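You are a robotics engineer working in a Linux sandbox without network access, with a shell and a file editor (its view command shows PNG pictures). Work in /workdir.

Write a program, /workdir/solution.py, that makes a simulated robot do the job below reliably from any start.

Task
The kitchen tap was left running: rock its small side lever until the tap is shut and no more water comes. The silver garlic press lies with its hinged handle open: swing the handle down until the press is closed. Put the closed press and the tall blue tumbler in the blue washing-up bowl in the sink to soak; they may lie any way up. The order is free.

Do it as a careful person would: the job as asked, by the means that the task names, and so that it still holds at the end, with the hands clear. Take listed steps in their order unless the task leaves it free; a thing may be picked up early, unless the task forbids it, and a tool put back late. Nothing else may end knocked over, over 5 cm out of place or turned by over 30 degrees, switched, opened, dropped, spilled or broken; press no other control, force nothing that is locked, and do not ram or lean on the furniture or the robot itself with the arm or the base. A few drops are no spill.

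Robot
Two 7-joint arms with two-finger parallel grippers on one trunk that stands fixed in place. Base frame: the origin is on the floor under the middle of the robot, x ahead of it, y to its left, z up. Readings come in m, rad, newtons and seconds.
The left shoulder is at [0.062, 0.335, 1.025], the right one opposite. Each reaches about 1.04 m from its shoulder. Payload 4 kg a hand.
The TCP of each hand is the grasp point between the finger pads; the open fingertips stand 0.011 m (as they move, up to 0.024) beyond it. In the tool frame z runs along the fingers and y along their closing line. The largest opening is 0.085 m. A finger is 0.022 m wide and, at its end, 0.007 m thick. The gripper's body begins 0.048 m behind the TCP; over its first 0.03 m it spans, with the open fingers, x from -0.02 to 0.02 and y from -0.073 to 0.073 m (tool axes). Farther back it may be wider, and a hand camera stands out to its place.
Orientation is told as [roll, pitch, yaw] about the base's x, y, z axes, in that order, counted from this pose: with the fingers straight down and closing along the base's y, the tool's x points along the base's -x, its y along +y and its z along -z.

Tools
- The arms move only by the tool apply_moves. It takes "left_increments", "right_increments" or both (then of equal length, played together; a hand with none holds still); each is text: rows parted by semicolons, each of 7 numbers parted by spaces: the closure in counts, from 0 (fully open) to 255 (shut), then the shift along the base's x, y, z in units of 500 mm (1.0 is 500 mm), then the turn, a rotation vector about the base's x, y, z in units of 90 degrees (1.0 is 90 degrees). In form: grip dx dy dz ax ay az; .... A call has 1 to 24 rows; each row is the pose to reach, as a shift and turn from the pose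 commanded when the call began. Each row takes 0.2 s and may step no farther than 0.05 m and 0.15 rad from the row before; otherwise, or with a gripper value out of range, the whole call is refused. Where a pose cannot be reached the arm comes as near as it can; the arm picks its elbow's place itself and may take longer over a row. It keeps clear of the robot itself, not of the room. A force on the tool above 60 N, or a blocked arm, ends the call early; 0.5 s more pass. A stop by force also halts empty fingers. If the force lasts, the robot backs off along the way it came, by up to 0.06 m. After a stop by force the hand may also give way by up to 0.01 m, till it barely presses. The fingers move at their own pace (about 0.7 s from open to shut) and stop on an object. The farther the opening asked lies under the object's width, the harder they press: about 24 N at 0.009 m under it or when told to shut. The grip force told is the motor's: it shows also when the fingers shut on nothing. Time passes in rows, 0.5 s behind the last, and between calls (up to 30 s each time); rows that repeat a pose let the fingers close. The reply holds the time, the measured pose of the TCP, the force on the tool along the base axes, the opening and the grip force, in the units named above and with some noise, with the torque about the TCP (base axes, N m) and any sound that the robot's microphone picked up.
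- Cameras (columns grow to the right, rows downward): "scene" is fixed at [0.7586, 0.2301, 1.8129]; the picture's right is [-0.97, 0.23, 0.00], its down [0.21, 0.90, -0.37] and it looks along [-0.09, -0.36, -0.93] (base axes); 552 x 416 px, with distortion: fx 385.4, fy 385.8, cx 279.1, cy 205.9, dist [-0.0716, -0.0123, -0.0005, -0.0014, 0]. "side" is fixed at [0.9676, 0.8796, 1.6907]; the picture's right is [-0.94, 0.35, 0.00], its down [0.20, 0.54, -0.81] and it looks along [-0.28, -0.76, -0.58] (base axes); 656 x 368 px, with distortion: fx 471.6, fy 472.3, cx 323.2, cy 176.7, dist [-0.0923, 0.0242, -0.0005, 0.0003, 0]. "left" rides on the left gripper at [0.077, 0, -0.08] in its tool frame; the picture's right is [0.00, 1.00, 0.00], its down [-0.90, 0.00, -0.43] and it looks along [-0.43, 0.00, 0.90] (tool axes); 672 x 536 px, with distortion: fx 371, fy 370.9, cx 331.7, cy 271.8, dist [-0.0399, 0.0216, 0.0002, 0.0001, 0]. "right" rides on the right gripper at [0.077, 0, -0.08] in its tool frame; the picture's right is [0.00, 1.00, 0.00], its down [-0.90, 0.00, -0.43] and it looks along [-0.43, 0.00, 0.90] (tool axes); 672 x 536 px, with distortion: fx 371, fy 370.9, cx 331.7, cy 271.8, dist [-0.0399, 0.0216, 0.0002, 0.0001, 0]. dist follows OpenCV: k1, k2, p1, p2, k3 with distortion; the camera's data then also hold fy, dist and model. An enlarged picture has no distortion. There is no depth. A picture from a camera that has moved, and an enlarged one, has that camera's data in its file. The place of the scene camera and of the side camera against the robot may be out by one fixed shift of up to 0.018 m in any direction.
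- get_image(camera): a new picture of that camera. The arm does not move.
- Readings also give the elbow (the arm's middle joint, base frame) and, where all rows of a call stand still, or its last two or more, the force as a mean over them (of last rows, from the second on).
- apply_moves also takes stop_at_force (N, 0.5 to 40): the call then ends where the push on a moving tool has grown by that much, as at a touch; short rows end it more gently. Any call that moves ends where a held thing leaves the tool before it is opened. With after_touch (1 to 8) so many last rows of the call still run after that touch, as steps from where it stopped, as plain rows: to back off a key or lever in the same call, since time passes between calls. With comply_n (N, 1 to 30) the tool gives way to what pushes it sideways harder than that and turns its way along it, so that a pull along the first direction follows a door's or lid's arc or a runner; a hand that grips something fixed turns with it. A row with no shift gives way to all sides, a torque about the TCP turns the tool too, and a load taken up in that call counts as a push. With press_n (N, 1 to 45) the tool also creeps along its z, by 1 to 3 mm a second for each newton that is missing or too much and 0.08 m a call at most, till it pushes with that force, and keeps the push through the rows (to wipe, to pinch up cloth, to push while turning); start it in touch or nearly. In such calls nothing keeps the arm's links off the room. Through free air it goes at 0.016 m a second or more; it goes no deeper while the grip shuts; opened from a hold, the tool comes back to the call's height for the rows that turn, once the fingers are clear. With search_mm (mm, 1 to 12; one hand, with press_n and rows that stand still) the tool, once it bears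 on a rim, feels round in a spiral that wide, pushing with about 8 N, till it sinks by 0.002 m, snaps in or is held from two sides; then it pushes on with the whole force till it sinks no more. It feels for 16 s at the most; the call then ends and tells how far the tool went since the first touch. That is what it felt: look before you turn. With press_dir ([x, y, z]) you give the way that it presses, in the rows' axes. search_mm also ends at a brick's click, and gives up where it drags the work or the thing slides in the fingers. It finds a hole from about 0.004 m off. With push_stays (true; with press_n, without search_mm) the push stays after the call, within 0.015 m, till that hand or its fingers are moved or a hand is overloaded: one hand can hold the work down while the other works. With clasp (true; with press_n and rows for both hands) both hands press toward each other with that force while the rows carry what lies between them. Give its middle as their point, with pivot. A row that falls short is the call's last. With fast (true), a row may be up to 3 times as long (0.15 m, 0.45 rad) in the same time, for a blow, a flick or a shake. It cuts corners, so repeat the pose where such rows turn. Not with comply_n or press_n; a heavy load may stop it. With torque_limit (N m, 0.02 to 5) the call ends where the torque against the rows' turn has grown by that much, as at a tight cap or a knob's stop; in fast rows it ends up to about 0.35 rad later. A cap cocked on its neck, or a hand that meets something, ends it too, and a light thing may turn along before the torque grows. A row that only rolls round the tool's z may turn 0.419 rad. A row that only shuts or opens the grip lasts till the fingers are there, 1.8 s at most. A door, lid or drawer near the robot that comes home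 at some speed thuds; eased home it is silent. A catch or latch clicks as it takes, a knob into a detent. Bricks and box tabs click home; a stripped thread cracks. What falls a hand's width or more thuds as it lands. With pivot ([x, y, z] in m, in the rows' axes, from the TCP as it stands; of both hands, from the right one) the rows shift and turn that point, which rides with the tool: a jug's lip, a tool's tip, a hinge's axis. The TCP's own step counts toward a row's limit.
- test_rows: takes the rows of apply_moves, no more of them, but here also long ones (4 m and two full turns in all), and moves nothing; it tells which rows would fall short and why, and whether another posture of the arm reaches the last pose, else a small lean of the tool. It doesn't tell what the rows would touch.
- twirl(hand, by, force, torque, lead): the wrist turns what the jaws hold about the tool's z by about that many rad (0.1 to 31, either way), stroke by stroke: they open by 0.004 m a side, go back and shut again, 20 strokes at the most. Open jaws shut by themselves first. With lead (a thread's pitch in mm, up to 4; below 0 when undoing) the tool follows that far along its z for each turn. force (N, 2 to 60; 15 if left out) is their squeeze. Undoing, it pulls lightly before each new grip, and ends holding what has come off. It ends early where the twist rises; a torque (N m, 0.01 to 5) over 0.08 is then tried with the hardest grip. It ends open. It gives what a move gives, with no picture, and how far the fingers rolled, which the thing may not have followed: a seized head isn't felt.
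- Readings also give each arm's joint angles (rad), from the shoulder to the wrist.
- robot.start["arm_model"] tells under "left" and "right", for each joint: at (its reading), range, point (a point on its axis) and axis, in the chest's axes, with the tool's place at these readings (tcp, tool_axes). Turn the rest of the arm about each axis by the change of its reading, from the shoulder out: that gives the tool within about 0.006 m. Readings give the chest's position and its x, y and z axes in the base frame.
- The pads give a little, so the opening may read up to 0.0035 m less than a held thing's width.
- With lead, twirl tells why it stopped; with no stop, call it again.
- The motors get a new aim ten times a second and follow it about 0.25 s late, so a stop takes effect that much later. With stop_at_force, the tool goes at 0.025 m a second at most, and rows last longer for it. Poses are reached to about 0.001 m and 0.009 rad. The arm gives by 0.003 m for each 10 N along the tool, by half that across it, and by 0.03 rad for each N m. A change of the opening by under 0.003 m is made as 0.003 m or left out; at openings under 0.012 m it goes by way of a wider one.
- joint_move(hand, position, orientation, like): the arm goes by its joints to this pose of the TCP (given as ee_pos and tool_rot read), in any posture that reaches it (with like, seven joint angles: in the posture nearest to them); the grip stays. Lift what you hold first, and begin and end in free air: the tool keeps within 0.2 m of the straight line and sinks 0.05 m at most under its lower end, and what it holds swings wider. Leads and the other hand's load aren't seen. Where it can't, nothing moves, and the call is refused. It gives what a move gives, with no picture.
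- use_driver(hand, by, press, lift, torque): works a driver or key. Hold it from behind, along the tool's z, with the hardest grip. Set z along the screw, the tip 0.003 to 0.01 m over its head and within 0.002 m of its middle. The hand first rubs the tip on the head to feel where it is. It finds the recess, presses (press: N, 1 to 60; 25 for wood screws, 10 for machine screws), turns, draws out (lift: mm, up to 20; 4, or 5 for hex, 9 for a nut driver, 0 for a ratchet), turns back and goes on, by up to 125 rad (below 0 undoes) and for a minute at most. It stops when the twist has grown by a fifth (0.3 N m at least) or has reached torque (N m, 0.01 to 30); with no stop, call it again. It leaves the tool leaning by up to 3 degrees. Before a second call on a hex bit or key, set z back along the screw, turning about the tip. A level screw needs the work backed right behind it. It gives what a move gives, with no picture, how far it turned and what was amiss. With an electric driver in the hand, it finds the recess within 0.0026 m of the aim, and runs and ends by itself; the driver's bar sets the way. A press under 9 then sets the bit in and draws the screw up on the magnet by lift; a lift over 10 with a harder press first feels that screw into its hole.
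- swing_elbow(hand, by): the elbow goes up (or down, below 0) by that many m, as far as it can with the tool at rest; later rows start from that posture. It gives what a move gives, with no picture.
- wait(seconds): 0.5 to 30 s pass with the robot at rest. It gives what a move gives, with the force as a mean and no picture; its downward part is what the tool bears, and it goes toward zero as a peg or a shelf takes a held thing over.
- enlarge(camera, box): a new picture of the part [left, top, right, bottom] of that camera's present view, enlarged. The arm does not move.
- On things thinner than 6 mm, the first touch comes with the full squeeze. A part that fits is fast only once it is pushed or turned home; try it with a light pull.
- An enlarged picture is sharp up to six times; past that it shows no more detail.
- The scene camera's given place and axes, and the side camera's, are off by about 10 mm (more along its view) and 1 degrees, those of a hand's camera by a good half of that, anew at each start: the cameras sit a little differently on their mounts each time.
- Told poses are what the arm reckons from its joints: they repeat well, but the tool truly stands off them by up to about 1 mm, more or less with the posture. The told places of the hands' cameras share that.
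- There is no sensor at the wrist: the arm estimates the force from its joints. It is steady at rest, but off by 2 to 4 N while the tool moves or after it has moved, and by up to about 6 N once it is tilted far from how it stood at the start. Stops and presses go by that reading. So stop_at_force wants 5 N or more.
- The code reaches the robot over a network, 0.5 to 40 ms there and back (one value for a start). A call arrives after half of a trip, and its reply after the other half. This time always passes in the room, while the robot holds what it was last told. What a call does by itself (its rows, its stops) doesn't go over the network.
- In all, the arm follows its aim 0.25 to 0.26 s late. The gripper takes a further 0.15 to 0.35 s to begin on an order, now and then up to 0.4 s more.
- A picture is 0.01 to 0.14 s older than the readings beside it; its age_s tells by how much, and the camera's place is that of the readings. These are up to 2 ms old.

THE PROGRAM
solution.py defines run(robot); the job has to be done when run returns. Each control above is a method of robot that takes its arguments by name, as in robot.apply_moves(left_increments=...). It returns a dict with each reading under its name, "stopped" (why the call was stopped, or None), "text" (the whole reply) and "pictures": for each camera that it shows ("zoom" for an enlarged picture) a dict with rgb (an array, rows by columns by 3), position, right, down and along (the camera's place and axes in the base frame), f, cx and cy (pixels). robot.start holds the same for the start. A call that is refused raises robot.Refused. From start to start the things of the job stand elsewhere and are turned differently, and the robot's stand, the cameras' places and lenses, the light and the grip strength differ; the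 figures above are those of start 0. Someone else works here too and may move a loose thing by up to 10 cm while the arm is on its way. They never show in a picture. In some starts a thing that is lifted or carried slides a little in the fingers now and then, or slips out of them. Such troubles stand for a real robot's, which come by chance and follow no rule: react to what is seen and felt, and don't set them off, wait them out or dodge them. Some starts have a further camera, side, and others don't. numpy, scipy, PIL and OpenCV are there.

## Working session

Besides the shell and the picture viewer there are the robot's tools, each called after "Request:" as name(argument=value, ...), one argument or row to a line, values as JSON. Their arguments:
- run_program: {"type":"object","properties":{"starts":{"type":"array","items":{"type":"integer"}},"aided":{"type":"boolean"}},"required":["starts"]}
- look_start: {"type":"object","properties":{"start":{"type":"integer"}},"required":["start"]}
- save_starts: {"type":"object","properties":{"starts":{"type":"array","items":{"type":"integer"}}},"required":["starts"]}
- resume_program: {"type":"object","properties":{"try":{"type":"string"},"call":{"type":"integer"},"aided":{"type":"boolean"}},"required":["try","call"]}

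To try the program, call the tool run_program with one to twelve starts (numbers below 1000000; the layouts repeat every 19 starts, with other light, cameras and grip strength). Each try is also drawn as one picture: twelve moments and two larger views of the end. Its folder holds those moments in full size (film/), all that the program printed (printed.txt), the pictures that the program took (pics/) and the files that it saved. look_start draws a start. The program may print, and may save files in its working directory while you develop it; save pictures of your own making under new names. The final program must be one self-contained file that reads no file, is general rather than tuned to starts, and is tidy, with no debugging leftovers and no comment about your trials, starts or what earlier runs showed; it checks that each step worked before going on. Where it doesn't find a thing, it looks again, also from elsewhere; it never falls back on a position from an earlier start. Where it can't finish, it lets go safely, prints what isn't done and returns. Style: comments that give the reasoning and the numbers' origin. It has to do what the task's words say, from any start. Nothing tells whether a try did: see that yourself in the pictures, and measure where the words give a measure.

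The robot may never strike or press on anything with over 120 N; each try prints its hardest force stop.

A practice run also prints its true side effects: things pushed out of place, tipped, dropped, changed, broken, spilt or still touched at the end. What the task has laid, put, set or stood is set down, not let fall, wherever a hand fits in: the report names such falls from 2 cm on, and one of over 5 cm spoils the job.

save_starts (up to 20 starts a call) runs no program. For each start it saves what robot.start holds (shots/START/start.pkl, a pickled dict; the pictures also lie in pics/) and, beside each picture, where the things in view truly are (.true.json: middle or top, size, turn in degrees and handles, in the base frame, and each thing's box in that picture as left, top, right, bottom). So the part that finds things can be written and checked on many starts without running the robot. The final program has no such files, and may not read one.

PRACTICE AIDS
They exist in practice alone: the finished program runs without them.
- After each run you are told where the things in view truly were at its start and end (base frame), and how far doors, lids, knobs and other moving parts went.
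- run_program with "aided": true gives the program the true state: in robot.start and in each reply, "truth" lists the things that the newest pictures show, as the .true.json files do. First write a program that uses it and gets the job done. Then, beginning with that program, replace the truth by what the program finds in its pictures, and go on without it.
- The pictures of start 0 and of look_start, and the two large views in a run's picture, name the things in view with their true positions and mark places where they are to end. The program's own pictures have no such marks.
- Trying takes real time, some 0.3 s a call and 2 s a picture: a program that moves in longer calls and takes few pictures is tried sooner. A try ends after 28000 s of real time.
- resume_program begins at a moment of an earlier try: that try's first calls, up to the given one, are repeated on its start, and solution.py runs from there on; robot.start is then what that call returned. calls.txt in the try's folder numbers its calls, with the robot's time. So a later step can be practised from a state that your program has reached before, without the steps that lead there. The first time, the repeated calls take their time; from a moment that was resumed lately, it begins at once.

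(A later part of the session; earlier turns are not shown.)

```bash
cd /workdir && cat src/d_find.py src/e_things.py
```

```text
# ---------------------------------------------------------------------------------------------------------
# Finding the sink, the tap and the bowl
# ---------------------------------------------------------------------------------------------------------
def sink_outline(poses, eye):
    """Poses are (x, y, heading) of the kitchen frame. The edges are the basin's, the plate's and the worktop's."""
    def at(x, y, z=SINK_Z):
        return poses[:, :1] * X + poses[:, 1:2] * Y + x * level(poses[:, 2]) + y * level(poses[:, 2] + 90 * DEG) + z * Z

    near, far, right, left = BASIN
    corners = [at(near, right), at(far, right), at(far, left), at(near, left)]
    return join([line(corners[i - 1], corners[i], 70) for i in range(4)]
                + [line(at(PLATE[0], PLATE[2]), at(PLATE[1], PLATE[2]), 60),
                   line(at(PLATE[0], PLATE[2]), at(PLATE[0], left), 70),
                   line(at(WORKTOP[0], PLATE[2], WORKTOP_Z), at(WORKTOP[0], left, WORKTOP_Z), 40)])


def bowl_outline(poses, eye):
    """Poses are (x, y) of the bowl's middle; the edges are the outer and the inner one of its rim."""
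    centre = poses[:, :1] * X + poses[:, 1:2] * Y + BOWL_RIM_Z * Z
    return join([circle(centre, Z, BOWL_RIM_R, 160), circle(centre, Z, BOWL_MOUTH_R, 160, 0.4)])


def is_bowl_blue(red, green, blue):
    return (blue > 1.7 * red) & (green > 1.25 * red)


def colour_share(views, test, points):
    hits, shown = np.sum([view.share(test, points) for view in views], 0)
    return hits / max(shown, 1)


def find_bowl(views, area):
    """The (x, y) of the bowl within `area`, or None."""
    figure = bowl_outline(np.zeros((1, 2)), None)
    figure[0] = figure[0] * [1, 1, 0]
    fits = []
    for view in views:
        for _, x, y, _ in sweep(view, figure, BOWL_RIM_Z, area, [0.0], 0.003, 2):
            pose, total, mean = refine(bowl_outline, views, (x, y), (0.004, 0.004), rounds=6, batch=40)
            wall = circle(np.r_[pose, BOWL_RIM_Z - 0.008][None], Z, BOWL_MOUTH_R - 0.002, 60)[0][0]
            if mean > 0.3 and total > 25 and colour_share(views, is_bowl_blue, wall) > 0.3:
                fits.append((total, pose))
    return max(fits, key=lambda fit: fit[0])[1] if fits else None


def find_sink(view):
    """(mean agreement, pose) of the kitchen frame in one picture. The bowl stands in the basin and leads the way."""
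    bowl = find_bowl([view], (0.4, 1.2, -0.7, 0.7))
    if bowl is None:
        return 0.0, None
    middle = np.array([BASIN[1], BASIN[3], 0]) / 2
    figure = sink_outline(np.array([[-middle[0], -middle[1], 0]]), None)
    figure[0] = figure[0] * [1, 1, 0]
    area = (bowl[0] - 0.05, bowl[0] + 0.05, bowl[1] - 0.13, bowl[1] + 0.13)
    fits = [(0.0, None)]
    for _, x, y, heading in sweep(view, figure, SINK_Z, area, np.arange(-20, 20.1, 1) * DEG, 0.004, 3):
        corner = np.array([x, y, 0]) - turn(heading * Z) @ middle
        pose, _, mean = refine(sink_outline, [view], (*corner[:2], heading), (0.004, 0.004, 0.01), batch=60)
        fits.append((mean, pose))
    return max(fits, key=lambda fit: fit[0])


# ---------------------------------------------------------------------------------------------------------
# Finding the press
# A pose is (x, y, z) of the hinge, the heading, pitch and roll of the lower handle, and the opening angle.
# ---------------------------------------------------------------------------------------------------------
def press_axes(poses):
    """Unit vectors along the lower handle, across it and up from it, then along the upper handle and up from it."""
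    along, across, up = Rotation.from_euler("ZYX", poses[..., 3:6]).as_matrix().T.swapaxes(1, -1)
    cos, sin = np.cos(poses[..., 6:]), np.sin(poses[..., 6:])
    return along, across, up, cos * along + sin * up, cos * up - sin * along


def handle_outline(start, end, across, up, eye, count):
    """A handle is a bar with rounded edges, smooth inside. That it ends tells it from the worktop's trim."""
    along, rounding = unit(end - start), 0.003
    normal = unit(np.cross(along, eye - start))
    half = rounding * normal + sum(np.sign(dot(normal, axis)) * (size / 2 - rounding) * axis
                                   for axis, size in ((across, HANDLE_WIDTH), (up, HANDLE_THICKNESS)))
    # Of the end face's two long edges, the one between a face in sight and a face out of sight.
    edge = end - np.sign(dot(along, eye - end) * dot(up, eye - end)) * (HANDLE_THICKNESS / 2 - 0.001) * up
    parts = [line(edge - 0.005 * across, edge + 0.005 * across, 4, 2.0), (line(start, end, count)[0], normal[:, None], -1.0)]
    for side in (half, -half):
        parts += [line(start + side, end + side, count), line(end + side + 0.008 * along, end + side + 0.04 * along, 8, -1.0)]
    return parts


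def press_outline(poses, eye):
    along, across, up, upper, back = press_axes(poses)
    hinge = poses[:, :3]
    lower_start = hinge + (PRESS_LOWER_Z - PRESS_HINGE_Z) * up
    upper_start = hinge + (PRESS_TOP - HANDLE_THICKNESS / 2) * back
    cup = hinge + PRESS_CUP_X * along + (PRESS_CUP_Z - PRESS_HINGE_Z) * up
    points, directions, weights = join(
        handle_outline(lower_start + (PRESS_CUP_X + PRESS_CUP_R) * along, lower_start + PRESS_LENGTH * along, across, up, eye, 24)
        + [circle(cup, up, PRESS_CUP_R, 28), circle(cup, up, PRESS_CUP_R - 0.0035, 22, 0.5)])
    # What lies behind the upper handle counts neither way: see where each ray passes through its mid-plane.
    rays = points - eye
    through = eye - upper_start[:, None] + rays * dot(upper_start - eye, back)[:, None] / (dot(rays, back[:, None]) + 1e-9)
    hidden = ((np.abs(dot(through, across[:, None])) < HANDLE_WIDTH / 2 + 0.001) & (up[:, None, 2:] > 0.5)
              & (np.abs(dot(through, upper[:, None]) - PRESS_LENGTH / 2) < PRESS_LENGTH / 2))
    return join([(points, directions, np.where(hidden[..., 0], 0, weights))]
                + handle_outline(upper_start, upper_start + PRESS_LENGTH * upper, across, back, eye, 30))


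def press_balls(pose):
    along, _, up, upper, back = press_axes(pose)
    hinge = pose[:3]
    lower_start, upper_start = hinge + (PRESS_LOWER_Z - PRESS_HINGE_Z) * up, hinge + (PRESS_TOP - HANDLE_THICKNESS / 2) * back
    return np.vstack([balls(lower_start, lower_start + (PRESS_LENGTH - 0.006) * along, 0.01),
                      balls(upper_start, upper_start + (PRESS_LENGTH - 0.006) * upper, 0.01),
                      [(*(hinge + PRESS_CUP_X * along - 0.003 * up), PRESS_CUP_R)]])


def press_moved(pose, spin, shift):
    """The poses after turning the press about the origin by each of `spin` and then shifting it."""
    angles = (spin * Rotation.from_euler("ZYX", pose[3:6])).as_euler("ZYX")
    return np.c_[spin.apply(pose[:3]) + shift, angles, np.full(len(shift), pose[6])]


def fit_press(views, pose, least=0.35):
    """The pose of a press that is about here, or None. The mean agreement is 0.45 to 0.9; speckles reach 0.2."""
    # A bar that is shifted along itself still fits fairly well, so that direction is scanned farther.
    for reach in (0.0, 0.06):
        poses = pose + np.r_[level(pose[3]), 0, 0, 0, 0] * np.arange(-reach, reach + 0.001, 0.003)[:, None]
        pose, total, mean = refine(press_outline, views, best_of(press_outline, poses, views),
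                                   (0.003, 0.003, 0, 0.02, 0, 0, 0.02), rounds=6, batch=70)
    note('fit press', pose, round(total), round(mean, 2)) if mean > 0.4 or len(views) == 1 else 0  # DEV
    return pose if mean > least and total > 50 * least * len(views) else None


def bar_figure(length, width, taper=0.0):
    """A smooth bar seen from above, for `sweep`. Edges that run on past its ends count against it."""
    half, beyond = length / 2 * X[None], 0.04 * X
    parts = [(line(-half, half, 60)[0], Y, -0.3)]
    for side in (width / 2 * Y, -width / 2 * Y):
        parts += [line(side - half - slant, side + half + slant, 60, 0.5) for slant in (taper * Y, -taper * Y)]
        parts += [line(side + sign * (half + beyond / 8), side + sign * (half + beyond), 16, -1.2) for sign in (1, -1)]
    return join(parts)


def find_press(views, area, floor):
    """The pose of a press that lies on its feet at height `floor` within `area`, or None."""
    # The level bar that shows from above: the lower handle of an open press, or the back of a closed one.
    bars = ((PRESS_CUP_X + PRESS_CUP_R, PRESS_LOWER_Z, np.arange(8, 116, 4)), (0.0, PRESS_HINGE_Z + PRESS_TOP - 0.004, (0, 3, 6)))
    starts = []
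    for view, (begin, height, angles) in itertools.product(views, bars):
        figure = bar_figure(PRESS_LENGTH - begin, HANDLE_WIDTH + 0.001)
        for _, x, y, heading in sweep(view, figure, floor + height, area, np.arange(0, 180, 2.0) * DEG, 0.002, 5):
            poses = np.array([(*((x, y, floor + PRESS_HINGE_Z) - ((begin + PRESS_LENGTH) / 2 + shift) * level(way)), way, 0, 0, angle * DEG)
                              for way in (heading, heading + np.pi) for shift in np.arange(-0.024, 0.025, 0.006) for angle in angles])
            total, _ = agreement(press_outline, poses, views)
            starts.append((total.max(), poses[total.argmax()]))
    starts.sort(key=lambda start: -start[0])
    return best_of(press_outline, [fit_press(views, pose, 0.5) for _, pose in starts[:3]], views)


# ---------------------------------------------------------------------------------------------------------
# Finding the tumbler
# A pose is (x, y, z) of its middle, then the heading and the angle by which its mouth leans from upright.
# ---------------------------------------------------------------------------------------------------------
def tumbler_axis(poses):
    return np.sin(poses[..., 4:]) * level(poses[..., 3]) + np.cos(poses[..., 4:]) * Z


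def tumbler_outline(poses, eye):
    axis = tumbler_axis(poses)
    foot, rim = poses[:, :3] - TUMBLER_HEIGHT / 2 * axis, poses[:, :3] + TUMBLER_HEIGHT / 2 * axis
    # From nearly in line with the axis, the rim hides the flanks.
    aside = np.linalg.norm(np.cross(eye - foot, axis), axis=1, keepdims=True) > TUMBLER_RIM_R + 0.015
    parts = flanks(foot, rim, TUMBLER_FOOT_R, TUMBLER_RIM_R, eye, 40, aside * 1.0)
    for centre, radius, outward in ((foot, TUMBLER_FOOT_R, -axis), (rim, TUMBLER_RIM_R, axis)):
        points, directions, _ = circle(centre, axis, radius, 50)
        shown = (dot(eye - points, points - centre[:, None])[..., 0] > 0) | (dot(eye - centre, outward) > 0)
        parts.append((points, directions, shown * 1.0))
    return join(parts)


def is_tumbler_blue(red, green, blue):
    """Its blue leans to violet, where the bowl's leans to green."""
    return (blue > 1.25 * green) & (green < 1.6 * red)


def tumbler_colour(views, pose):
    """The share of the tumbler's outside, as far as it faces the cameras, that has its colour."""
    axis = tumbler_axis(pose)
    ring = circle(np.zeros((1, 3)), axis, 1.0, 24)[0][0]
    points = np.array([pose[:3] + step * axis + TUMBLER_MIDDLE_R * ring for step in np.linspace(-0.09, 0.09, 20)])
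    facing = [points[dot(unit(view.position - points), ring)[..., 0] > 0.15] for view in views]
    counts = [view.share(is_tumbler_blue, shown) for view, shown in zip(views, facing) if len(shown)]
    return sum(hits for hits, _ in counts) / max(sum(shown for _, shown in counts), 10)


def tumbler_balls(pose):
    end = (TUMBLER_HEIGHT / 2 - TUMBLER_FOOT_R) * tumbler_axis(pose)
    cloud = balls(pose[:3] - end, pose[:3] + end, 0.02)
    cloud[:, 3] = np.linspace(TUMBLER_FOOT_R, TUMBLER_RIM_R, len(cloud))
    return cloud


def tumbler_moved(pose, spin, shift):
    axis = spin.apply(tumbler_axis(pose))
    return np.c_[spin.apply(pose[:3]) + shift, heading_of(axis.T), np.arccos(np.clip(axis[:, 2], -1, 1))]


def fit_tumbler(views, pose):
    """The pose of a tumbler that is about here, or None. Mugs and speckles reach a mean of 0.35."""
    # Lying, it can point any way; in the bowl it floats or rests on the press, so height and slope are free too.
    lying, afloat = pose[4] > 45 * DEG, pose[2] < BOWL_RIM_Z
    spread = (0.004, 0.004, 0.006 * afloat, 0.04 * lying, 0.04 * afloat)
    pose, total, mean = refine(tumbler_outline, views, pose, spread, rounds=10, batch=60)
    note('fit tumbler', pose, round(total), round(mean, 2), round(tumbler_colour(views, pose), 2)) if mean > 0.35 or len(views) == 1 else 0  # DEV
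    return pose if mean > 0.45 and total > 20 and tumbler_colour(views, pose) > 0.5 else None


def find_tumbler(views, area, floor):
    """The pose of the tumbler, standing or lying at height `floor` within `area`, or None."""
    rim, side = join([circle(np.zeros((1, 3)), Z, TUMBLER_RIM_R, 100)]), bar_figure(TUMBLER_HEIGHT, 2 * TUMBLER_MIDDLE_R, 0.003)
    starts = [(x, y, floor + TUMBLER_HEIGHT / 2, 0, 0) for view in views
              for _, x, y, _ in sweep(view, rim, floor + TUMBLER_HEIGHT, area, [0.0], 0.002, 2)]
    pose = best_of(tumbler_outline, [fit_tumbler(views, np.array(start)) for start in starts], views)
    if pose is None:
        # A cone lies with its axis sloping up toward the mouth, here by 1.7 degrees.
        starts = [(x, y, floor + TUMBLER_MIDDLE_R, heading + way, 88.3 * DEG) for view in views for way in (0, np.pi)
                  for _, x, y, heading in sweep(view, side, floor + TUMBLER_MIDDLE_R, area, np.arange(0, 180, 3.0) * DEG, 0.004, 2)]
        pose = best_of(tumbler_outline, [fit_tumbler(views, np.array(start)) for start in starts], views)
    return pose


# ---------------------------------------------------------------------------------------------------------
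# The tap
# ---------------------------------------------------------------------------------------------------------
def lever_direction(angle):
    """From the pivot along the lever, in the kitchen frame, with unit length square to the pivot's axis."""
    slope = LEVER_SHUT + angle
    return np.stack([-np.cos(slope), np.full_like(slope, LEVER_SPLAY), np.sin(slope)], -1)


def find_lever(views, room):
    """The lever's opening angle, or None if it doesn't show."""
    def outline(poses, eye):
        # Beside the angle, a pose holds a small shift along the pivot's axis, to take up what the frame is off by.
        pivot = room.point(*TAP_PIVOT) + poses[:, 1:] * room.axes[:, 1]
        rod = LEVER_LENGTH * lever_direction(poses[:, 0]) @ room.axes.T
        return join(flanks(pivot + 0.25 * rod, pivot + rod, LEVER_RADIUS, LEVER_RADIUS, eye, 12)
                    + [circle(pivot + rod, unit(rod), LEVER_RADIUS, 24)])

    poses = np.array(list(itertools.product(np.arange(-5, 45, 0.5) * DEG, np.arange(-0.005, 0.0051, 0.0005))))
    total, sight = agreement(outline, poses, views)
    best = total.argmax()
    note('lever', poses[best] * (1 / DEG, 1000), round(total[best] / max(sight[best], 24), 2))  # DEV
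    return poses[best, 0] if total[best] / max(sight[best], 24) > 0.55 else None


def stream_strength(view, room):
    """How well a thin upright thread under the nozzle agrees with the picture; None if it isn't in sight."""
    def outline(poses, eye):
        top = room.point(*NOZZLE) + poses @ room.axes.T[:2]
        return join(flanks(top - 0.02 * Z, top - 0.25 * Z, 0.0025, 0.002, eye, 60))

    poses = np.array(list(itertools.product(np.arange(-0.008, 0.0081, 0.001), repeat=2)))
    total, sight = agreement(outline, poses, [view])
    return total.max() / sight.max() if sight.max() > 50 else None
```

```bash
cd /workdir && cat src/f_motion.py
```

```text
# ---------------------------------------------------------------------------------------------------------
# The room
# ---------------------------------------------------------------------------------------------------------
# What the arms keep off, as boxes (x from, x to, y from, y to, z from, z to) in the kitchen frame.
FURNITURE = np.array([
    (*WORKTOP[:2], WORKTOP[2], PLATE[2], 0, WORKTOP_Z),             # worktop right of the sink
    (WORKTOP[0], PLATE[0], *WORKTOP[2:], 0, WORKTOP_Z),             # worktop in front of it
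    (PLATE[0], BASIN[0], PLATE[2], WORKTOP[3], 0, SINK_Z),          # the plate round the basin, on four sides
    (BASIN[1], WORKTOP[1], PLATE[2], WORKTOP[3], 0, SINK_Z),
    (*PLATE[:2], PLATE[2], BASIN[2], 0, SINK_Z),
    (*PLATE[:2], BASIN[3], WORKTOP[3], 0, SINK_Z),
    (*BASIN, 0, BASIN_Z),
    (0.40, 1.0, -1.0, 2.0, 0, 2.5),                                 # wall
    (-0.22, 0.5, -1.2, -0.452, 0, 2.0),                             # fridge
    (-0.157, 0.033, -0.452, -0.370, 0.985, 1.5),                    # tea towel hanging on it
    (0.091, 0.263, -0.322, -0.140, 0, 0.975),                       # basket
    (0.112, 0.245, -0.322, -0.143, 0, 1.03),                        # sponge and paste in it
    (0.230, 0.286, -0.133, -0.077, 0, 1.06),                        # hand soap
    (0.208, 0.276, -0.120, -0.090, 1.05, 1.125),                    # its pump
    (0.270, 0.42, -0.322, -0.110, 0, 1.40),                         # dish soap and brushes
    (0.318, 0.358, 0.036, 0.078, 0, 1.20),                          # the tap's column,
    (0.285, 0.345, 0.060, 0.130, 1.09, 1.21),                       # its spout with the rag on it,
    (0.250, 0.310, 0.105, 0.175, 1.09, 1.21),
    (0.216, 0.270, 0.150, 0.205, 1.108, 1.20),                      # and its nozzle
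    (0.025, 0.34, 0.530, 0.650, 0, 1.0),                            # mugs
    (0.020, 0.33, 0.670, 1.6, 0, 1.02),                             # rack and dishes
])


class Room:
    """Where the kitchen and the bowl are, and which loose things stand in the way."""

    def __init__(self, pose):
        self.set_pose(pose)
        self.bowl = None
        self.loose = {}

    def set_pose(self, pose):
        self.pose = pose
        self.origin, self.heading, self.axes = np.r_[pose[:2], 0], pose[2], turn(pose[2] * Z)

    def point(self, x, y, z):
        """A point of the kitchen frame, in the base frame."""
        return self.origin + self.axes @ (x, y, z)

    def local(self, points):
        return (points - self.origin) @ self.axes

    def area(self, box):
        """The base frame's rectangle round a rectangle of the kitchen frame."""
        corners = np.array([self.point(x, y, 0) for x in box[:2] for y in box[2:]])
        return corners[:, 0].min(), corners[:, 0].max(), corners[:, 1].min(), corners[:, 1].max()

    def over_basin(self, point, margin=0.0):
        x, y, _ = self.local(point)
        return bool(BASIN[0] - margin < x < BASIN[1] + margin and BASIN[2] - margin < y < BASIN[3] + margin)

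    def clearance(self, cloud, ignore=()):
        """The least gap between these balls and the room; `ignore` names loose things that may be touched."""
        centres, radii = cloud[:, :3], cloud[:, 3]
        local = self.local(centres)[:, None]
        outside = np.maximum(np.maximum(FURNITURE[:, 0::2] - local, local - FURNITURE[:, 1::2]), 0)
        gaps = [np.linalg.norm(outside, axis=2).min(1)]
        for name, thing in self.loose.items():
            if name not in ignore:
                gaps.append((np.linalg.norm(centres[:, None] - thing[:, :3], axis=2) - thing[:, 3]).min(1))
        if self.bowl is not None:
            # The bowl's wall is a straight stroke in the plane of radius and height, 8 mm thick at the rim.
            foot, rim = np.array([BOWL_FLOOR_R + 0.004, BOWL_FLOOR_Z]), np.array([BOWL_MOUTH_R + 0.004, BOWL_RIM_Z - 0.003])
            offset = np.c_[np.linalg.norm(centres[:, :2] - self.bowl, axis=1), centres[:, 2]] - foot
            share = np.clip(offset @ (rim - foot) / np.sum((rim - foot) ** 2), 0, 1)
            gaps.append(np.linalg.norm(offset - share[:, None] * (rim - foot), axis=1) - 0.004)
        return (np.min(gaps, 0) - radii).min()


# ---------------------------------------------------------------------------------------------------------
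# The arms
# ---------------------------------------------------------------------------------------------------------
FULL_OPENING = 0.085
FINGER_HALF_WIDTH = 0.011
NOTHING = np.zeros((0, 4))
TOLD_ZERO = np.diag([-1.0, 1.0, -1.0])          # the tool's axes when roll, pitch and yaw read zero


def fingertip(opening):
    """How far the fingertips stand beyond the TCP: they swing forward as the fingers shut."""
    return 0.024 - 0.013 * (opening / FULL_OPENING) ** 2


def gripper_balls(opening):
    """The gripper in the tool frame. The pads are true to size; the rest has a few millimetres to spare."""
    half, tip = opening / 2, fingertip(opening)
    parts = [balls((0, 0, -0.092), (0, 0, -0.15), 0.046),                       # palm
             balls((0.055, 0, -0.105), (0.082, 0, -0.092), 0.028),              # hand camera
             balls((0.06, -0.03, -0.17), (0.06, 0.03, -0.17), 0.03)]            # block on the wrist
    for side in (1, -1):
        for x in (-0.007, 0.007):
            parts.append(balls((x, side * (half + 0.004), tip - 0.004), (x, side * (half + 0.006), tip - 0.03), 0.0045))
        parts.append(balls((0, side * (half + 0.013), tip - 0.045), (0, side * (0.036 + 0.5 * half), -0.066), 0.019))
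    return np.vstack(parts)


def finger_clouds(opening):
    """Corners of the pads, the finger links and the knuckles in the tool frame: what blocks the hand camera."""
    half, tip = opening / 2, fingertip(opening)
    sections = [[(half, tip), (half + 0.013, tip), (half, tip - 0.04), (half + 0.018, tip - 0.04)],
                [(half, tip - 0.035), (half + 0.03, tip - 0.035), (half, -0.06), (0.05 + 0.6 * half, -0.055)]]
    return [np.array([(x, side * y, z) for y, z in section for x in (-0.014, 0.014)])
            for side in (1, -1) for section in sections]


class Hand:
    """One arm with its gripper and camera."""

    def __init__(self, robot, name, room):
        self.robot, self.name, self.room = robot, name, room
        self.model = robot.start["arm_model"][name]
        self.chest = np.array(robot.start["chest position"])
        self.limits = np.array(self.model["range"])
        self.mount = np.zeros(6)
        self.grip = 0
        self.read(robot.start)
        self.first_view = self.view(robot.start["pictures"][name])
        points, axes, tcp, self.stretched_axes = self.kinematics(np.zeros(7))
        self.shoulder = np.r_[points[0, :2], points[1, 2]]
        self.upper_arm, self.forearm, self.wrist_to_tcp = np.diff([*points[[1, 3, 5], 2], tcp[2]])
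        self.senses = np.sign(axes.sum(1))      # stretched upright, each joint's axis is plus or minus y or z

    def read(self, reply):
        self.position = np.array(reply[self.name + "_ee_pos"])
        self.axes = Rotation.from_euler("xyz", reply[self.name + "_tool_rot"]).as_matrix() @ TOLD_ZERO
        self.joints = np.array(reply[self.name + "_joint angles"])
        self.opening = reply[self.name + "_gripper_width"]
        self.force = np.array(reply[self.name + "_force"])  # DEV
        note('   t %.1f' % reply['t'], self.name, self.position, 'w %.4f' % self.opening, self.force.round(0), self.joints.round(1), 'STOP ' + reply['stopped'][:90] if reply['stopped'] else '', *[l for l in reply.get('text', '').split('\n') if 'sound' in l.lower() or 'heard' in l.lower()])  # DEV
        return reply["stopped"]

    @property
    def pose(self):
        return self.position, self.axes

    def view(self, picture):
        """A picture of this hand's camera, taken at the present pose."""
        return View(picture, self.mount, [self.position + cloud @ self.axes.T for cloud in finger_clouds(self.opening)])

    def look(self):
        reply = self.robot.get_image(camera=self.name)
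        dev_look(self, reply)  # DEV
        return self.view(reply["pictures"][self.name])

    # -- Planning ------------------------------------------------------------------------------------------
    def kinematics(self, joints):
        """Points and axes of the joints, then the TCP and the tool's axes."""
        rotation, shift, points, axes = np.eye(3), self.chest, [], []
        for axis, point, angle in zip(self.model["axis"], self.model["point"], joints - self.model["at"]):
            points.append(rotation @ point + shift)
            axes.append(rotation @ axis)
            joint = turn(np.multiply(axis, angle))
            rotation, shift = rotation @ joint, shift + rotation @ (point - joint @ point)
        return (np.array(points), np.array(axes), rotation @ self.model["tcp"] + shift,
                rotation @ np.transpose(self.model["tool_axes"]))

    def solve(self, position, axes):
        """The joint angles with the elbow straight up, or None if the pose is out of comfortable reach."""
        reach = position - self.wrist_to_tcp * axes[:, 2] - self.shoulder
        length, a, b = np.linalg.norm(reach), self.upper_arm, self.forearm
        if not 0.3 < length < a + b - 0.012:
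            return None
        elbow = np.arccos((length ** 2 - a * a - b * b) / (2 * a * b))
        lift = np.arccos(reach[2] / length) - np.arctan2(b * np.sin(elbow), a + b * np.cos(elbow))
        wrist = (turn(heading_of(reach) * Z) @ turn((lift + elbow) * Y)).T @ axes @ self.stretched_axes.T
        bend = np.arccos(np.clip(wrist[2, 2], -1, 1))
        joints = self.senses * [heading_of(reach), lift, 0, elbow, heading_of(wrist[:, 2]), bend,
                                np.arctan2(wrist[2, 1], -wrist[2, 0])]
        # Near a straight wrist the robot's own solver throws the elbow about, so that is left out too.
        if bend < 0.25 or abs(joints[4]) > 2.3 or (np.abs(joints - self.limits.mean(1)) > np.ptp(self.limits, axis=1) / 2 - 0.1).any():
            return None
        return joints

    def body(self, joints, opening, load):
        """The arm and its load as balls, with a centimetre or two to spare for an elbow that the robot places itself."""
        points, _, position, axes = self.kinematics(joints)
        return np.vstack([placed(np.vstack([gripper_balls(opening), load]), position, axes),
                          balls(position - 0.16 * axes[:, 2], points[5], 0.052), [(*points[5], 0.075)],
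                          balls(points[5], points[3], 0.06), [(*points[3], 0.085)]])

    def gap(self, way, opening, load=NOTHING, ignore=()):
        """The least gap to the room while the joints go from each of these sets of angles to the next.

        The first set is where the arm stands anyway, and is not held against the way.
        """
        least = 1.0
        for a, b in zip(way, way[1:]):
            for joints in spaced(a, b, 0.06)[1:]:
                least = min(least, self.room.clearance(self.body(joints, opening, load), ignore))
                if least <= 0:
                    return least
        return least

    def clearance(self, poses, opening, load=NOTHING, ignore=()):
        """The same for poses that lie close together; -1 if one is out of reach or needs another posture."""
        way = [self.solve(*pose) for pose in poses]
        if any(joints is None for joints in way) or np.abs(np.diff(way, axis=0)).max() > 1.2:
            return -1.0
        return self.gap(way, opening, load, ignore)

    def route(self, position, axes):
        """Poses to go by to this one, straight or over raised places; None if there is no clear way."""
        def raised(place, lean):
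            tries = ((place + up * Z - back * unit((place - self.shoulder) * [1, 1, 0]), lean)
                     for up, back in ((0.12, 0.0), (0.12, 0.06), (0.07, 0.12), (0.12, 0.2)))
            return next((pose for pose in tries if self.solve(*pose) is not None), (place, lean))

        goal, rest = (position, axes), self.rest_pose()
        first, last = raised(*self.pose), raised(*goal)
        for poses in ([goal], [first, goal], [last, goal], [first, last, goal], [rest, goal], [first, rest, last, goal]):
            way = [self.solve(*pose) for pose in poses]
            if all(joints is not None for joints in way) and self.gap([self.joints] + way, self.opening) > 0.004:
                return poses
        return None

    def rest_pose(self):
        """High in front of the own shoulder: clear of the worktop, the fridge and the other arm's work."""
        return np.array([0.43, 0.42 if self.name == "left" else -0.33, 1.24]), tool(0.0, 20 * DEG)

    # -- Moving --------------------------------------------------------------------------------------------
    def follow(self, poses):
        """Go by the joints from pose to pose, which keeps the elbow up. Returns why it stopped early, or None."""
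        for position, axes in poses:
            orientation = Rotation.from_matrix(axes @ TOLD_ZERO).as_euler("xyz")
            try:
                stopped = self.read(self.robot.joint_move(hand=self.name, position=position.tolist(), orientation=orientation.tolist(),
                                                          like=self.solve(position, axes).tolist()))
            except self.robot.Refused as refusal:
                stopped = f"refused: {refusal}"
                note(stopped)  # DEV
            if stopped:
                return stopped
        return None

    def travel(self, position, axes):
        """Go through free air to this pose. Tells whether the hand is there."""
        if not self.is_at(position, axes):
            self.follow(self.route(position, axes) or [])
        note('TRAVEL FAILED', position) if not self.is_at(position, axes) else 0  # DEV
        return self.is_at(position, axes)

    def is_at(self, position, axes):
        return np.linalg.norm(self.position - position) < 0.004 and np.linalg.norm(rotvec(self.axes @ axes.T)) < 0.04

    def play(self, poses, **options):
        """Play poses as rows, 0.2 s each. Returns why the robot stopped early, or None."""
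        for first in range(0, len(poses), 24):
            rows = "; ".join("%d %.5f %.5f %.5f %.5f %.5f %.5f" % (
                self.grip, *((position - self.position) / 0.5), *(rotvec(axes @ self.axes.T) / (90 * DEG)))
                for position, axes in poses[first:first + 24])
            stopped = self.read(self.robot.apply_moves(**{self.name + "_increments": rows}, **options))
            if stopped:
                return stopped
        return None

    def glide(self, position, axes=None, step=0.03, **options):
        """Go in a straight line, `step` per row."""
        return self.play(between(self.pose, (position, self.axes if axes is None else axes), step), **options)

    def set_opening(self, opening):
        self.grip = int(round(255 * (1 - opening / FULL_OPENING)))
        self.play([self.pose] * 2)


def between(start, end, step=0.03, angle=0.12):
    """Poses on the straight way from one pose to another, without the first."""
    shift, spin = end[0] - start[0], rotvec(end[1] @ start[1].T)
    count = int(np.ceil(max(np.linalg.norm(shift) / step, np.linalg.norm(spin) / angle, 1)))
    return [(start[0] + shift * k / count, turn(spin * k / count) @ start[1]) for k in range(1, count + 1)]




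def swing(start, end):
    """The same in long steps and by the tool's angles. The tilt leads, which keeps the wrist bent and in reach."""
    a, b = (np.r_[position, tool_angles(axes)] for position, axes in (start, end))
    count = int(np.ceil(max(np.linalg.norm((b - a)[:3]) / 0.12, np.abs(b - a)[3:].max() / 0.45, 1)))
    lag = 1 + abs(b[4] - a[4])
    rows = [a + (b - a) * (k / count) ** np.array([1, 1, 1, lag, 1, 1]) for k in range(1, count + 1)]
    return [(row[:3], tool(*row[3:])) for row in rows]
```

```bash
cd /workdir && sed -n 1,260p src/g_job.py
```

```text
# ---------------------------------------------------------------------------------------------------------
# The two loose things
# ---------------------------------------------------------------------------------------------------------
# Places to look from: the TCP in the kitchen frame, then the tool's heading and tilt in degrees. They are
# above the tumbler and the open press. Within a list they differ in direction, which the calibration needs.
RIGHT_STATIONS = [(-0.13, -0.12, 1.20, 0, 25), (-0.13, -0.04, 1.17, -45, 48), (0.06, -0.02, 1.22, 12, 42),
                  (-0.20, -0.16, 1.20, 25, 48), (-0.10, 0.02, 1.20, 10, 20)]
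LEFT_STATIONS = [(-0.17, 0.50, 1.26, 0, 25), (-0.13, 0.33, 1.25, 35, 40), (-0.13, 0.55, 1.25, -45, 45),
                 (-0.16, 0.25, 1.26, -25, 35), (-0.16, 0.68, 1.26, 10, 30)]
TAP_STATIONS = [(0.15, -0.01, 1.11, 5, 46), (0.13, 0.02, 1.09, 10, 52), (0.10, -0.02, 1.17, 12, 44)]
BOWL_STATIONS = {"right": [(0.08, 0.12, 1.05, 20, 38), (0.04, 0.05, 1.12, 35, 42)],
                 "left": [(0.07, 0.20, 1.06, -20, 40), (0.04, 0.28, 1.14, -35, 44)]}
WATCH_STATIONS = [(-0.11, -0.07, 1.16, 62, 70), (-0.11, -0.03, 1.18, 55, 62)]     # see the tumbler's whole way

# `goal` gives the tool's pose for a pose of the thing; the hand comes in against the direction `back`
# and looks at each of the distances `stages`.
Approach = namedtuple("Approach", "goal back stages")


class Thing:
    """What the press and the tumbler share: a hand to handle it, and a pose that is kept as last seen."""

    def __init__(self, hand, watchers):
        self.hand, self.watchers, self.room = hand, watchers, hand.room
        self.pose = None
        self.held = None                        # its pose in the tool frame, while the hand holds it

    def note(self, pose):
        self.pose = pose
        self.room.loose[self.name] = self.balls(pose)

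    def is_in_bowl(self):
        if self.pose is None:
            return False
        middle = self.middle(self.pose)
        return middle[2] < BOWL_RIM_Z and np.linalg.norm(middle[:2] - self.room.bowl) < BOWL_FLOOR_R

    def in_tool(self, pose, position, axes):
        return self.moved(pose, Rotation.from_matrix(axes.T[None]), -position[None] @ axes)[0]

    def slipped(self, slips):
        """Its poses after each of these slips in the fingers: a shift and a rotation vector in the tool frame."""
        position, axes = self.hand.pose
        spin = Rotation.from_matrix(axes) * Rotation.from_rotvec(slips[:, 3:])
        return self.moved(self.held, spin, position + slips[:, :3] @ axes.T)

    def fit_held(self, views):
        """Its pose in the tool frame as the views show it, or None.

        Between two flat pads it can only turn about their closing line and slide square to that. Its long
        sides tell the turn and the slide across; then its ends tell the slide along.
        """
        def outline(slips, eye):
            return self.outline(self.slipped(slips), eye)

        along = np.r_[self.axis(self.held), 0, 0, 0]
        across, pivot = np.r_[np.cross(along[:3], Y), 0, 0, 0], np.r_[0, 0, 0, Y]
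        slip = best_of(outline, [shift * across + angle * pivot for shift in np.arange(-0.03, 0.0301, 0.002)
                                 for angle in np.arange(-0.6, 0.601, 0.04)], views)
        for _ in range(2):
            slip = best_of(outline, slip + np.arange(-0.05, 0.0501, 0.0005)[:, None] * along, views)
            slip, total, mean = refine(outline, views, slip, (0.002, 0.001, 0.002, 0.01, 0.02, 0.01), rounds=8, batch=60)
        note('held', slip[:3] * 1000, slip[3:] / DEG, round(total), round(mean, 2))  # DEV
        return self.in_tool(self.slipped(slip[None])[0], *self.hand.pose) if mean > 0.45 else None

    def distance(self, pose, other):
        """How far any part of it lies apart in two poses."""
        return np.linalg.norm((self.balls(pose) - self.balls(other))[:, :3], axis=1).max()


class Press(Thing):
    name, stations, worktop = "garlic press", RIGHT_STATIONS, (WORKTOP[0], 0.12, WORKTOP[2], 0.25)
    width, opening = HANDLE_WIDTH, 0.045
    play = 0.008                                # after a longer slide the pads are off the lower handle
    leans = (0,)                                # it is set down on its feet
    bowl_floor = BOWL_FLOOR_Z
    outline, fit, find, balls, moved = map(staticmethod, (press_outline, fit_press, find_press, press_balls, press_moved))

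    def axis(self, pose):
        return press_axes(pose)[0]

    def middle(self, pose):
        return pose[:3] + 0.084 * self.axis(pose)

    def settled(self, pose, floor):
        """The pose in which it should come to rest when let go like this."""
        return np.r_[pose[:2], floor + PRESS_HINGE_Z, pose[3], 0, 0, 0]

    def is_closed(self):
        return self.pose[6] < 4 * DEG           # the fit is good to about 2 degrees

    def approaches(self):
        """From above, astride both handles near the centre of mass. The bowl is best reached with a tilted tool."""
        def goal(pose, way, tilt, reach):
            lowest = fingertip(self.width) * np.cos(tilt) + FINGER_HALF_WIDTH * np.sin(tilt)
            # The fingertips stay 4 mm above what the press lies on.
            return pose[:3] + reach * level(pose[3]) + (0.004 - PRESS_HINGE_Z + lowest) * Z, tool(pose[3] + way, tilt)

        ways = sorted((0, np.pi), key=lambda way: -np.cos(self.pose[3] + way - self.room.heading))
        for reach, tilt, way in itertools.product((0.075, 0.062, 0.095), np.array([25, 18, 32, 10, 3]) * DEG, ways):
            yield Approach(partial(goal, way=way, tilt=tilt, reach=reach), Z, (0.11, 0.04, 0.0))


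class Tumbler(Thing):
    name, stations, worktop = "tumbler", LEFT_STATIONS, (WORKTOP[0], 0.02, -0.05, 0.85)
    width, opening = 2 * TUMBLER_MIDDLE_R, FULL_OPENING
    play = 0.045                                # it can be held anywhere along its middle part
    leans = (27, 33, 20, 0, -20, -27)           # it is round, so the tool may lean sideways when laying it down
    bowl_floor = BOWL_FLOOR_Z + 0.025           # it floats, or rests on the press
    outline, fit, find, balls, moved, axis = map(staticmethod, (
        tumbler_outline, fit_tumbler, find_tumbler, tumbler_balls, tumbler_moved, tumbler_axis))

    def middle(self, pose):
        return pose[:3]

    def settled(self, pose, floor):
        if pose[4] < 45 * DEG:
            return np.r_[pose[:2], floor + TUMBLER_HEIGHT / 2, 0, 0]
        return np.r_[pose[:2], max(pose[2], floor + TUMBLER_MIDDLE_R), pose[3], 88.3 * DEG]

    def approaches(self):
        """By its middle and square to its axis, so that it can be laid down: upright, it tips over in the water."""
        def goal(pose, heading, tilt):
            return pose[:3], tool(heading, tilt)

        for heading in self.room.heading + np.array([-67, -75, -60, -52, -83, -45, -37, -90, -30]) * DEG:
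            yield Approach(partial(goal, heading=heading, tilt=82 * DEG), -tool(heading, 82 * DEG)[:, 2], (0.12, 0.06, 0.0))


# ---------------------------------------------------------------------------------------------------------
# The job
# ---------------------------------------------------------------------------------------------------------
TOUCH = 7                                       # the arm's force reading wanders by up to 4 N while it moves
ATTEMPTS = 8


class Job:
    def __init__(self, robot):
        self.robot = robot
        self.room = Room(np.zeros(3))
        self.left, self.right = Hand(robot, "left", self.room), Hand(robot, "right", self.room)
        # The left camera is too close to a held tumbler to see its ends, so the right one watches it too.
        self.press, self.tumbler = Press(self.right, [self.right]), Tumbler(self.left, [self.left, self.right])

    # -- Looking -------------------------------------------------------------------------------------------
    def visit(self, hand, station):
        x, y, z, heading, tilt = station
        return hand.travel(self.room.point(x, y, z), tool(self.room.heading + heading * DEG, tilt * DEG))

    def look_round(self, hand, stations):
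        """A view from each of these stations that the hand can reach."""
        return (hand.look() for station in stations if self.visit(hand, station))

    def locate_kitchen(self):
        """The kitchen frame to a few centimetres, which is enough to move about above everything."""
        fixed = [name for name in ("scene", "side") if name in self.robot.start["pictures"]]
        fits = [find_sink(View(self.robot.start["pictures"][name])) for name in fixed]
        for hand in (self.right, self.left, None):
            mean, pose = max(fits, key=lambda fit: fit[0])
            if mean > 0.64:                     # a frame that has slipped by the plate's width reaches 0.63
                self.room.set_pose(pose)
                return
            if hand is None:
                raise Unfinished("the sink was not found")
            hand.glide(hand.position + 0.05 * Z, turn(-25 * DEG * Y) @ hand.axes)
            fits = [find_sink(View(self.robot.get_image(camera=name)["pictures"][name])) for name in fixed]
            fits.append(find_sink(hand.look()))

    def calibrate_hand(self, hand, stations, area):
        """Find the mount of this hand's camera. Returns the views that were taken for it."""
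        views = []
        for view in self.look_round(hand, stations):
            views.append(view)
            mount = calibrate([hand.first_view] + views, self.room.area(area)) if len(views) >= 3 else None
            if mount is not None:
                hand.mount = mount
                for taken in views:
                    taken.remount(mount)
                return views
        raise Unfinished(f"the {hand.name} hand's camera could not be calibrated")

    def survey(self):
        self.locate_kitchen()
        views = self.calibrate_hand(self.right, RIGHT_STATIONS, (WORKTOP[0], 0.15, WORKTOP[2], 0.3))
        starts = [pose for _, pose in map(find_sink, views) if pose is not None] + [self.room.pose]
        pose, _, mean = max((refine(sink_outline, views, start, (0.004, 0.004, 0.008)) for start in starts), key=lambda fit: fit[1])
        note('frame', self.room.pose, pose, round(mean, 2))  # DEV
        if mean < 0.6:
            raise Unfinished("the sink's edges were not found from close by")
        self.room.set_pose(pose)
        self.see_bowl(views)
        return views

    def see_bowl(self, views):
        """Note where the bowl is, if these views show it."""
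        bowl = find_bowl(views, self.room.area((BASIN[1] / 2 - 0.03, BASIN[1] / 2 + 0.03, 0.11, BASIN[3] - 0.11)))
        note('bowl', bowl)  # DEV
        if bowl is not None:
            self.room.bowl = bowl
        return bowl is not None

    def search(self, thing, views=(), bowl_first=False):
        """Look from one station after the other, until two views in a row show the thing."""
        hand = thing.hand
        stations = [thing.stations, BOWL_STATIONS[hand.name]][::-1 if bowl_first else 1]
        views, more = list(views), self.look_round(hand, sum(stations, []) + stations[0][:2])
        while True:
            if len(views) > 1:
                self.see_bowl(views)
                (x, y), reach = self.room.bowl, 0.05
                places = [(self.room.area(thing.worktop), WORKTOP_Z), ((x - reach, x + reach, y - reach, y + reach), thing.bowl_floor)]
                for area, floor in places[::-1 if bowl_first else 1]:
                    pose = thing.find(views, area, floor)
                    # The basin's edge can pass for a handle, but nothing lies in mid-air.
                    if pose is not None and self.room.over_basin(thing.middle(pose)) == (floor < SINK_Z - 0.01):
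                        note('FOUND', thing.name, pose)  # DEV
                        return thing.note(pose)
            view = next(more, None)
            if view is None:
                raise Unfinished(f"the {thing.name} was not found")
            views = views[-1:] + [view]

    def confirm(self, thing, pose):
        """Look whether the thing is about here. If not, search for it."""
        view = thing.hand.look()
        seen = thing.fit([view], pose)
        if seen is None:
            self.search(thing, [view], bowl_first=self.room.over_basin(thing.middle(pose)))
        else:
            thing.note(seen)

    def home_in(self, thing, approach):
        """Come in by stages and follow the thing by what the camera shows at each.

        Tells whether the hand now stands at the last stage, with the thing where it was just seen.
        """
        hand = thing.hand

        def aim(stage):
            position, axes = approach.goal(thing.pose)
            return position + stage * approach.back, axes

        if not hand.travel(*aim(approach.stages[0])):
            return False
        for stage in approach.stages:
            if not hand.is_at(*aim(stage)):
                hand.glide(*aim(stage), stop_at_force=TOUCH)
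            # A touch in the last few millimetres is only the sink's plate, which stands proud of the worktop.
            pose = thing.fit([hand.look()], thing.pose) if hand.is_at(*aim(stage)) else None
            if pose is None:
                return False
            shift = thing.distance(pose, thing.pose)
            thing.note(pose)
            if shift > 0.02:                    # more than one view errs by: it has been moved
                return False
            if not hand.is_at(*aim(stage)) and hand.glide(*aim(stage), stop_at_force=TOUCH):
                return False
        return True

    # -- The tap -------------------------------------------------------------------------------------------
```

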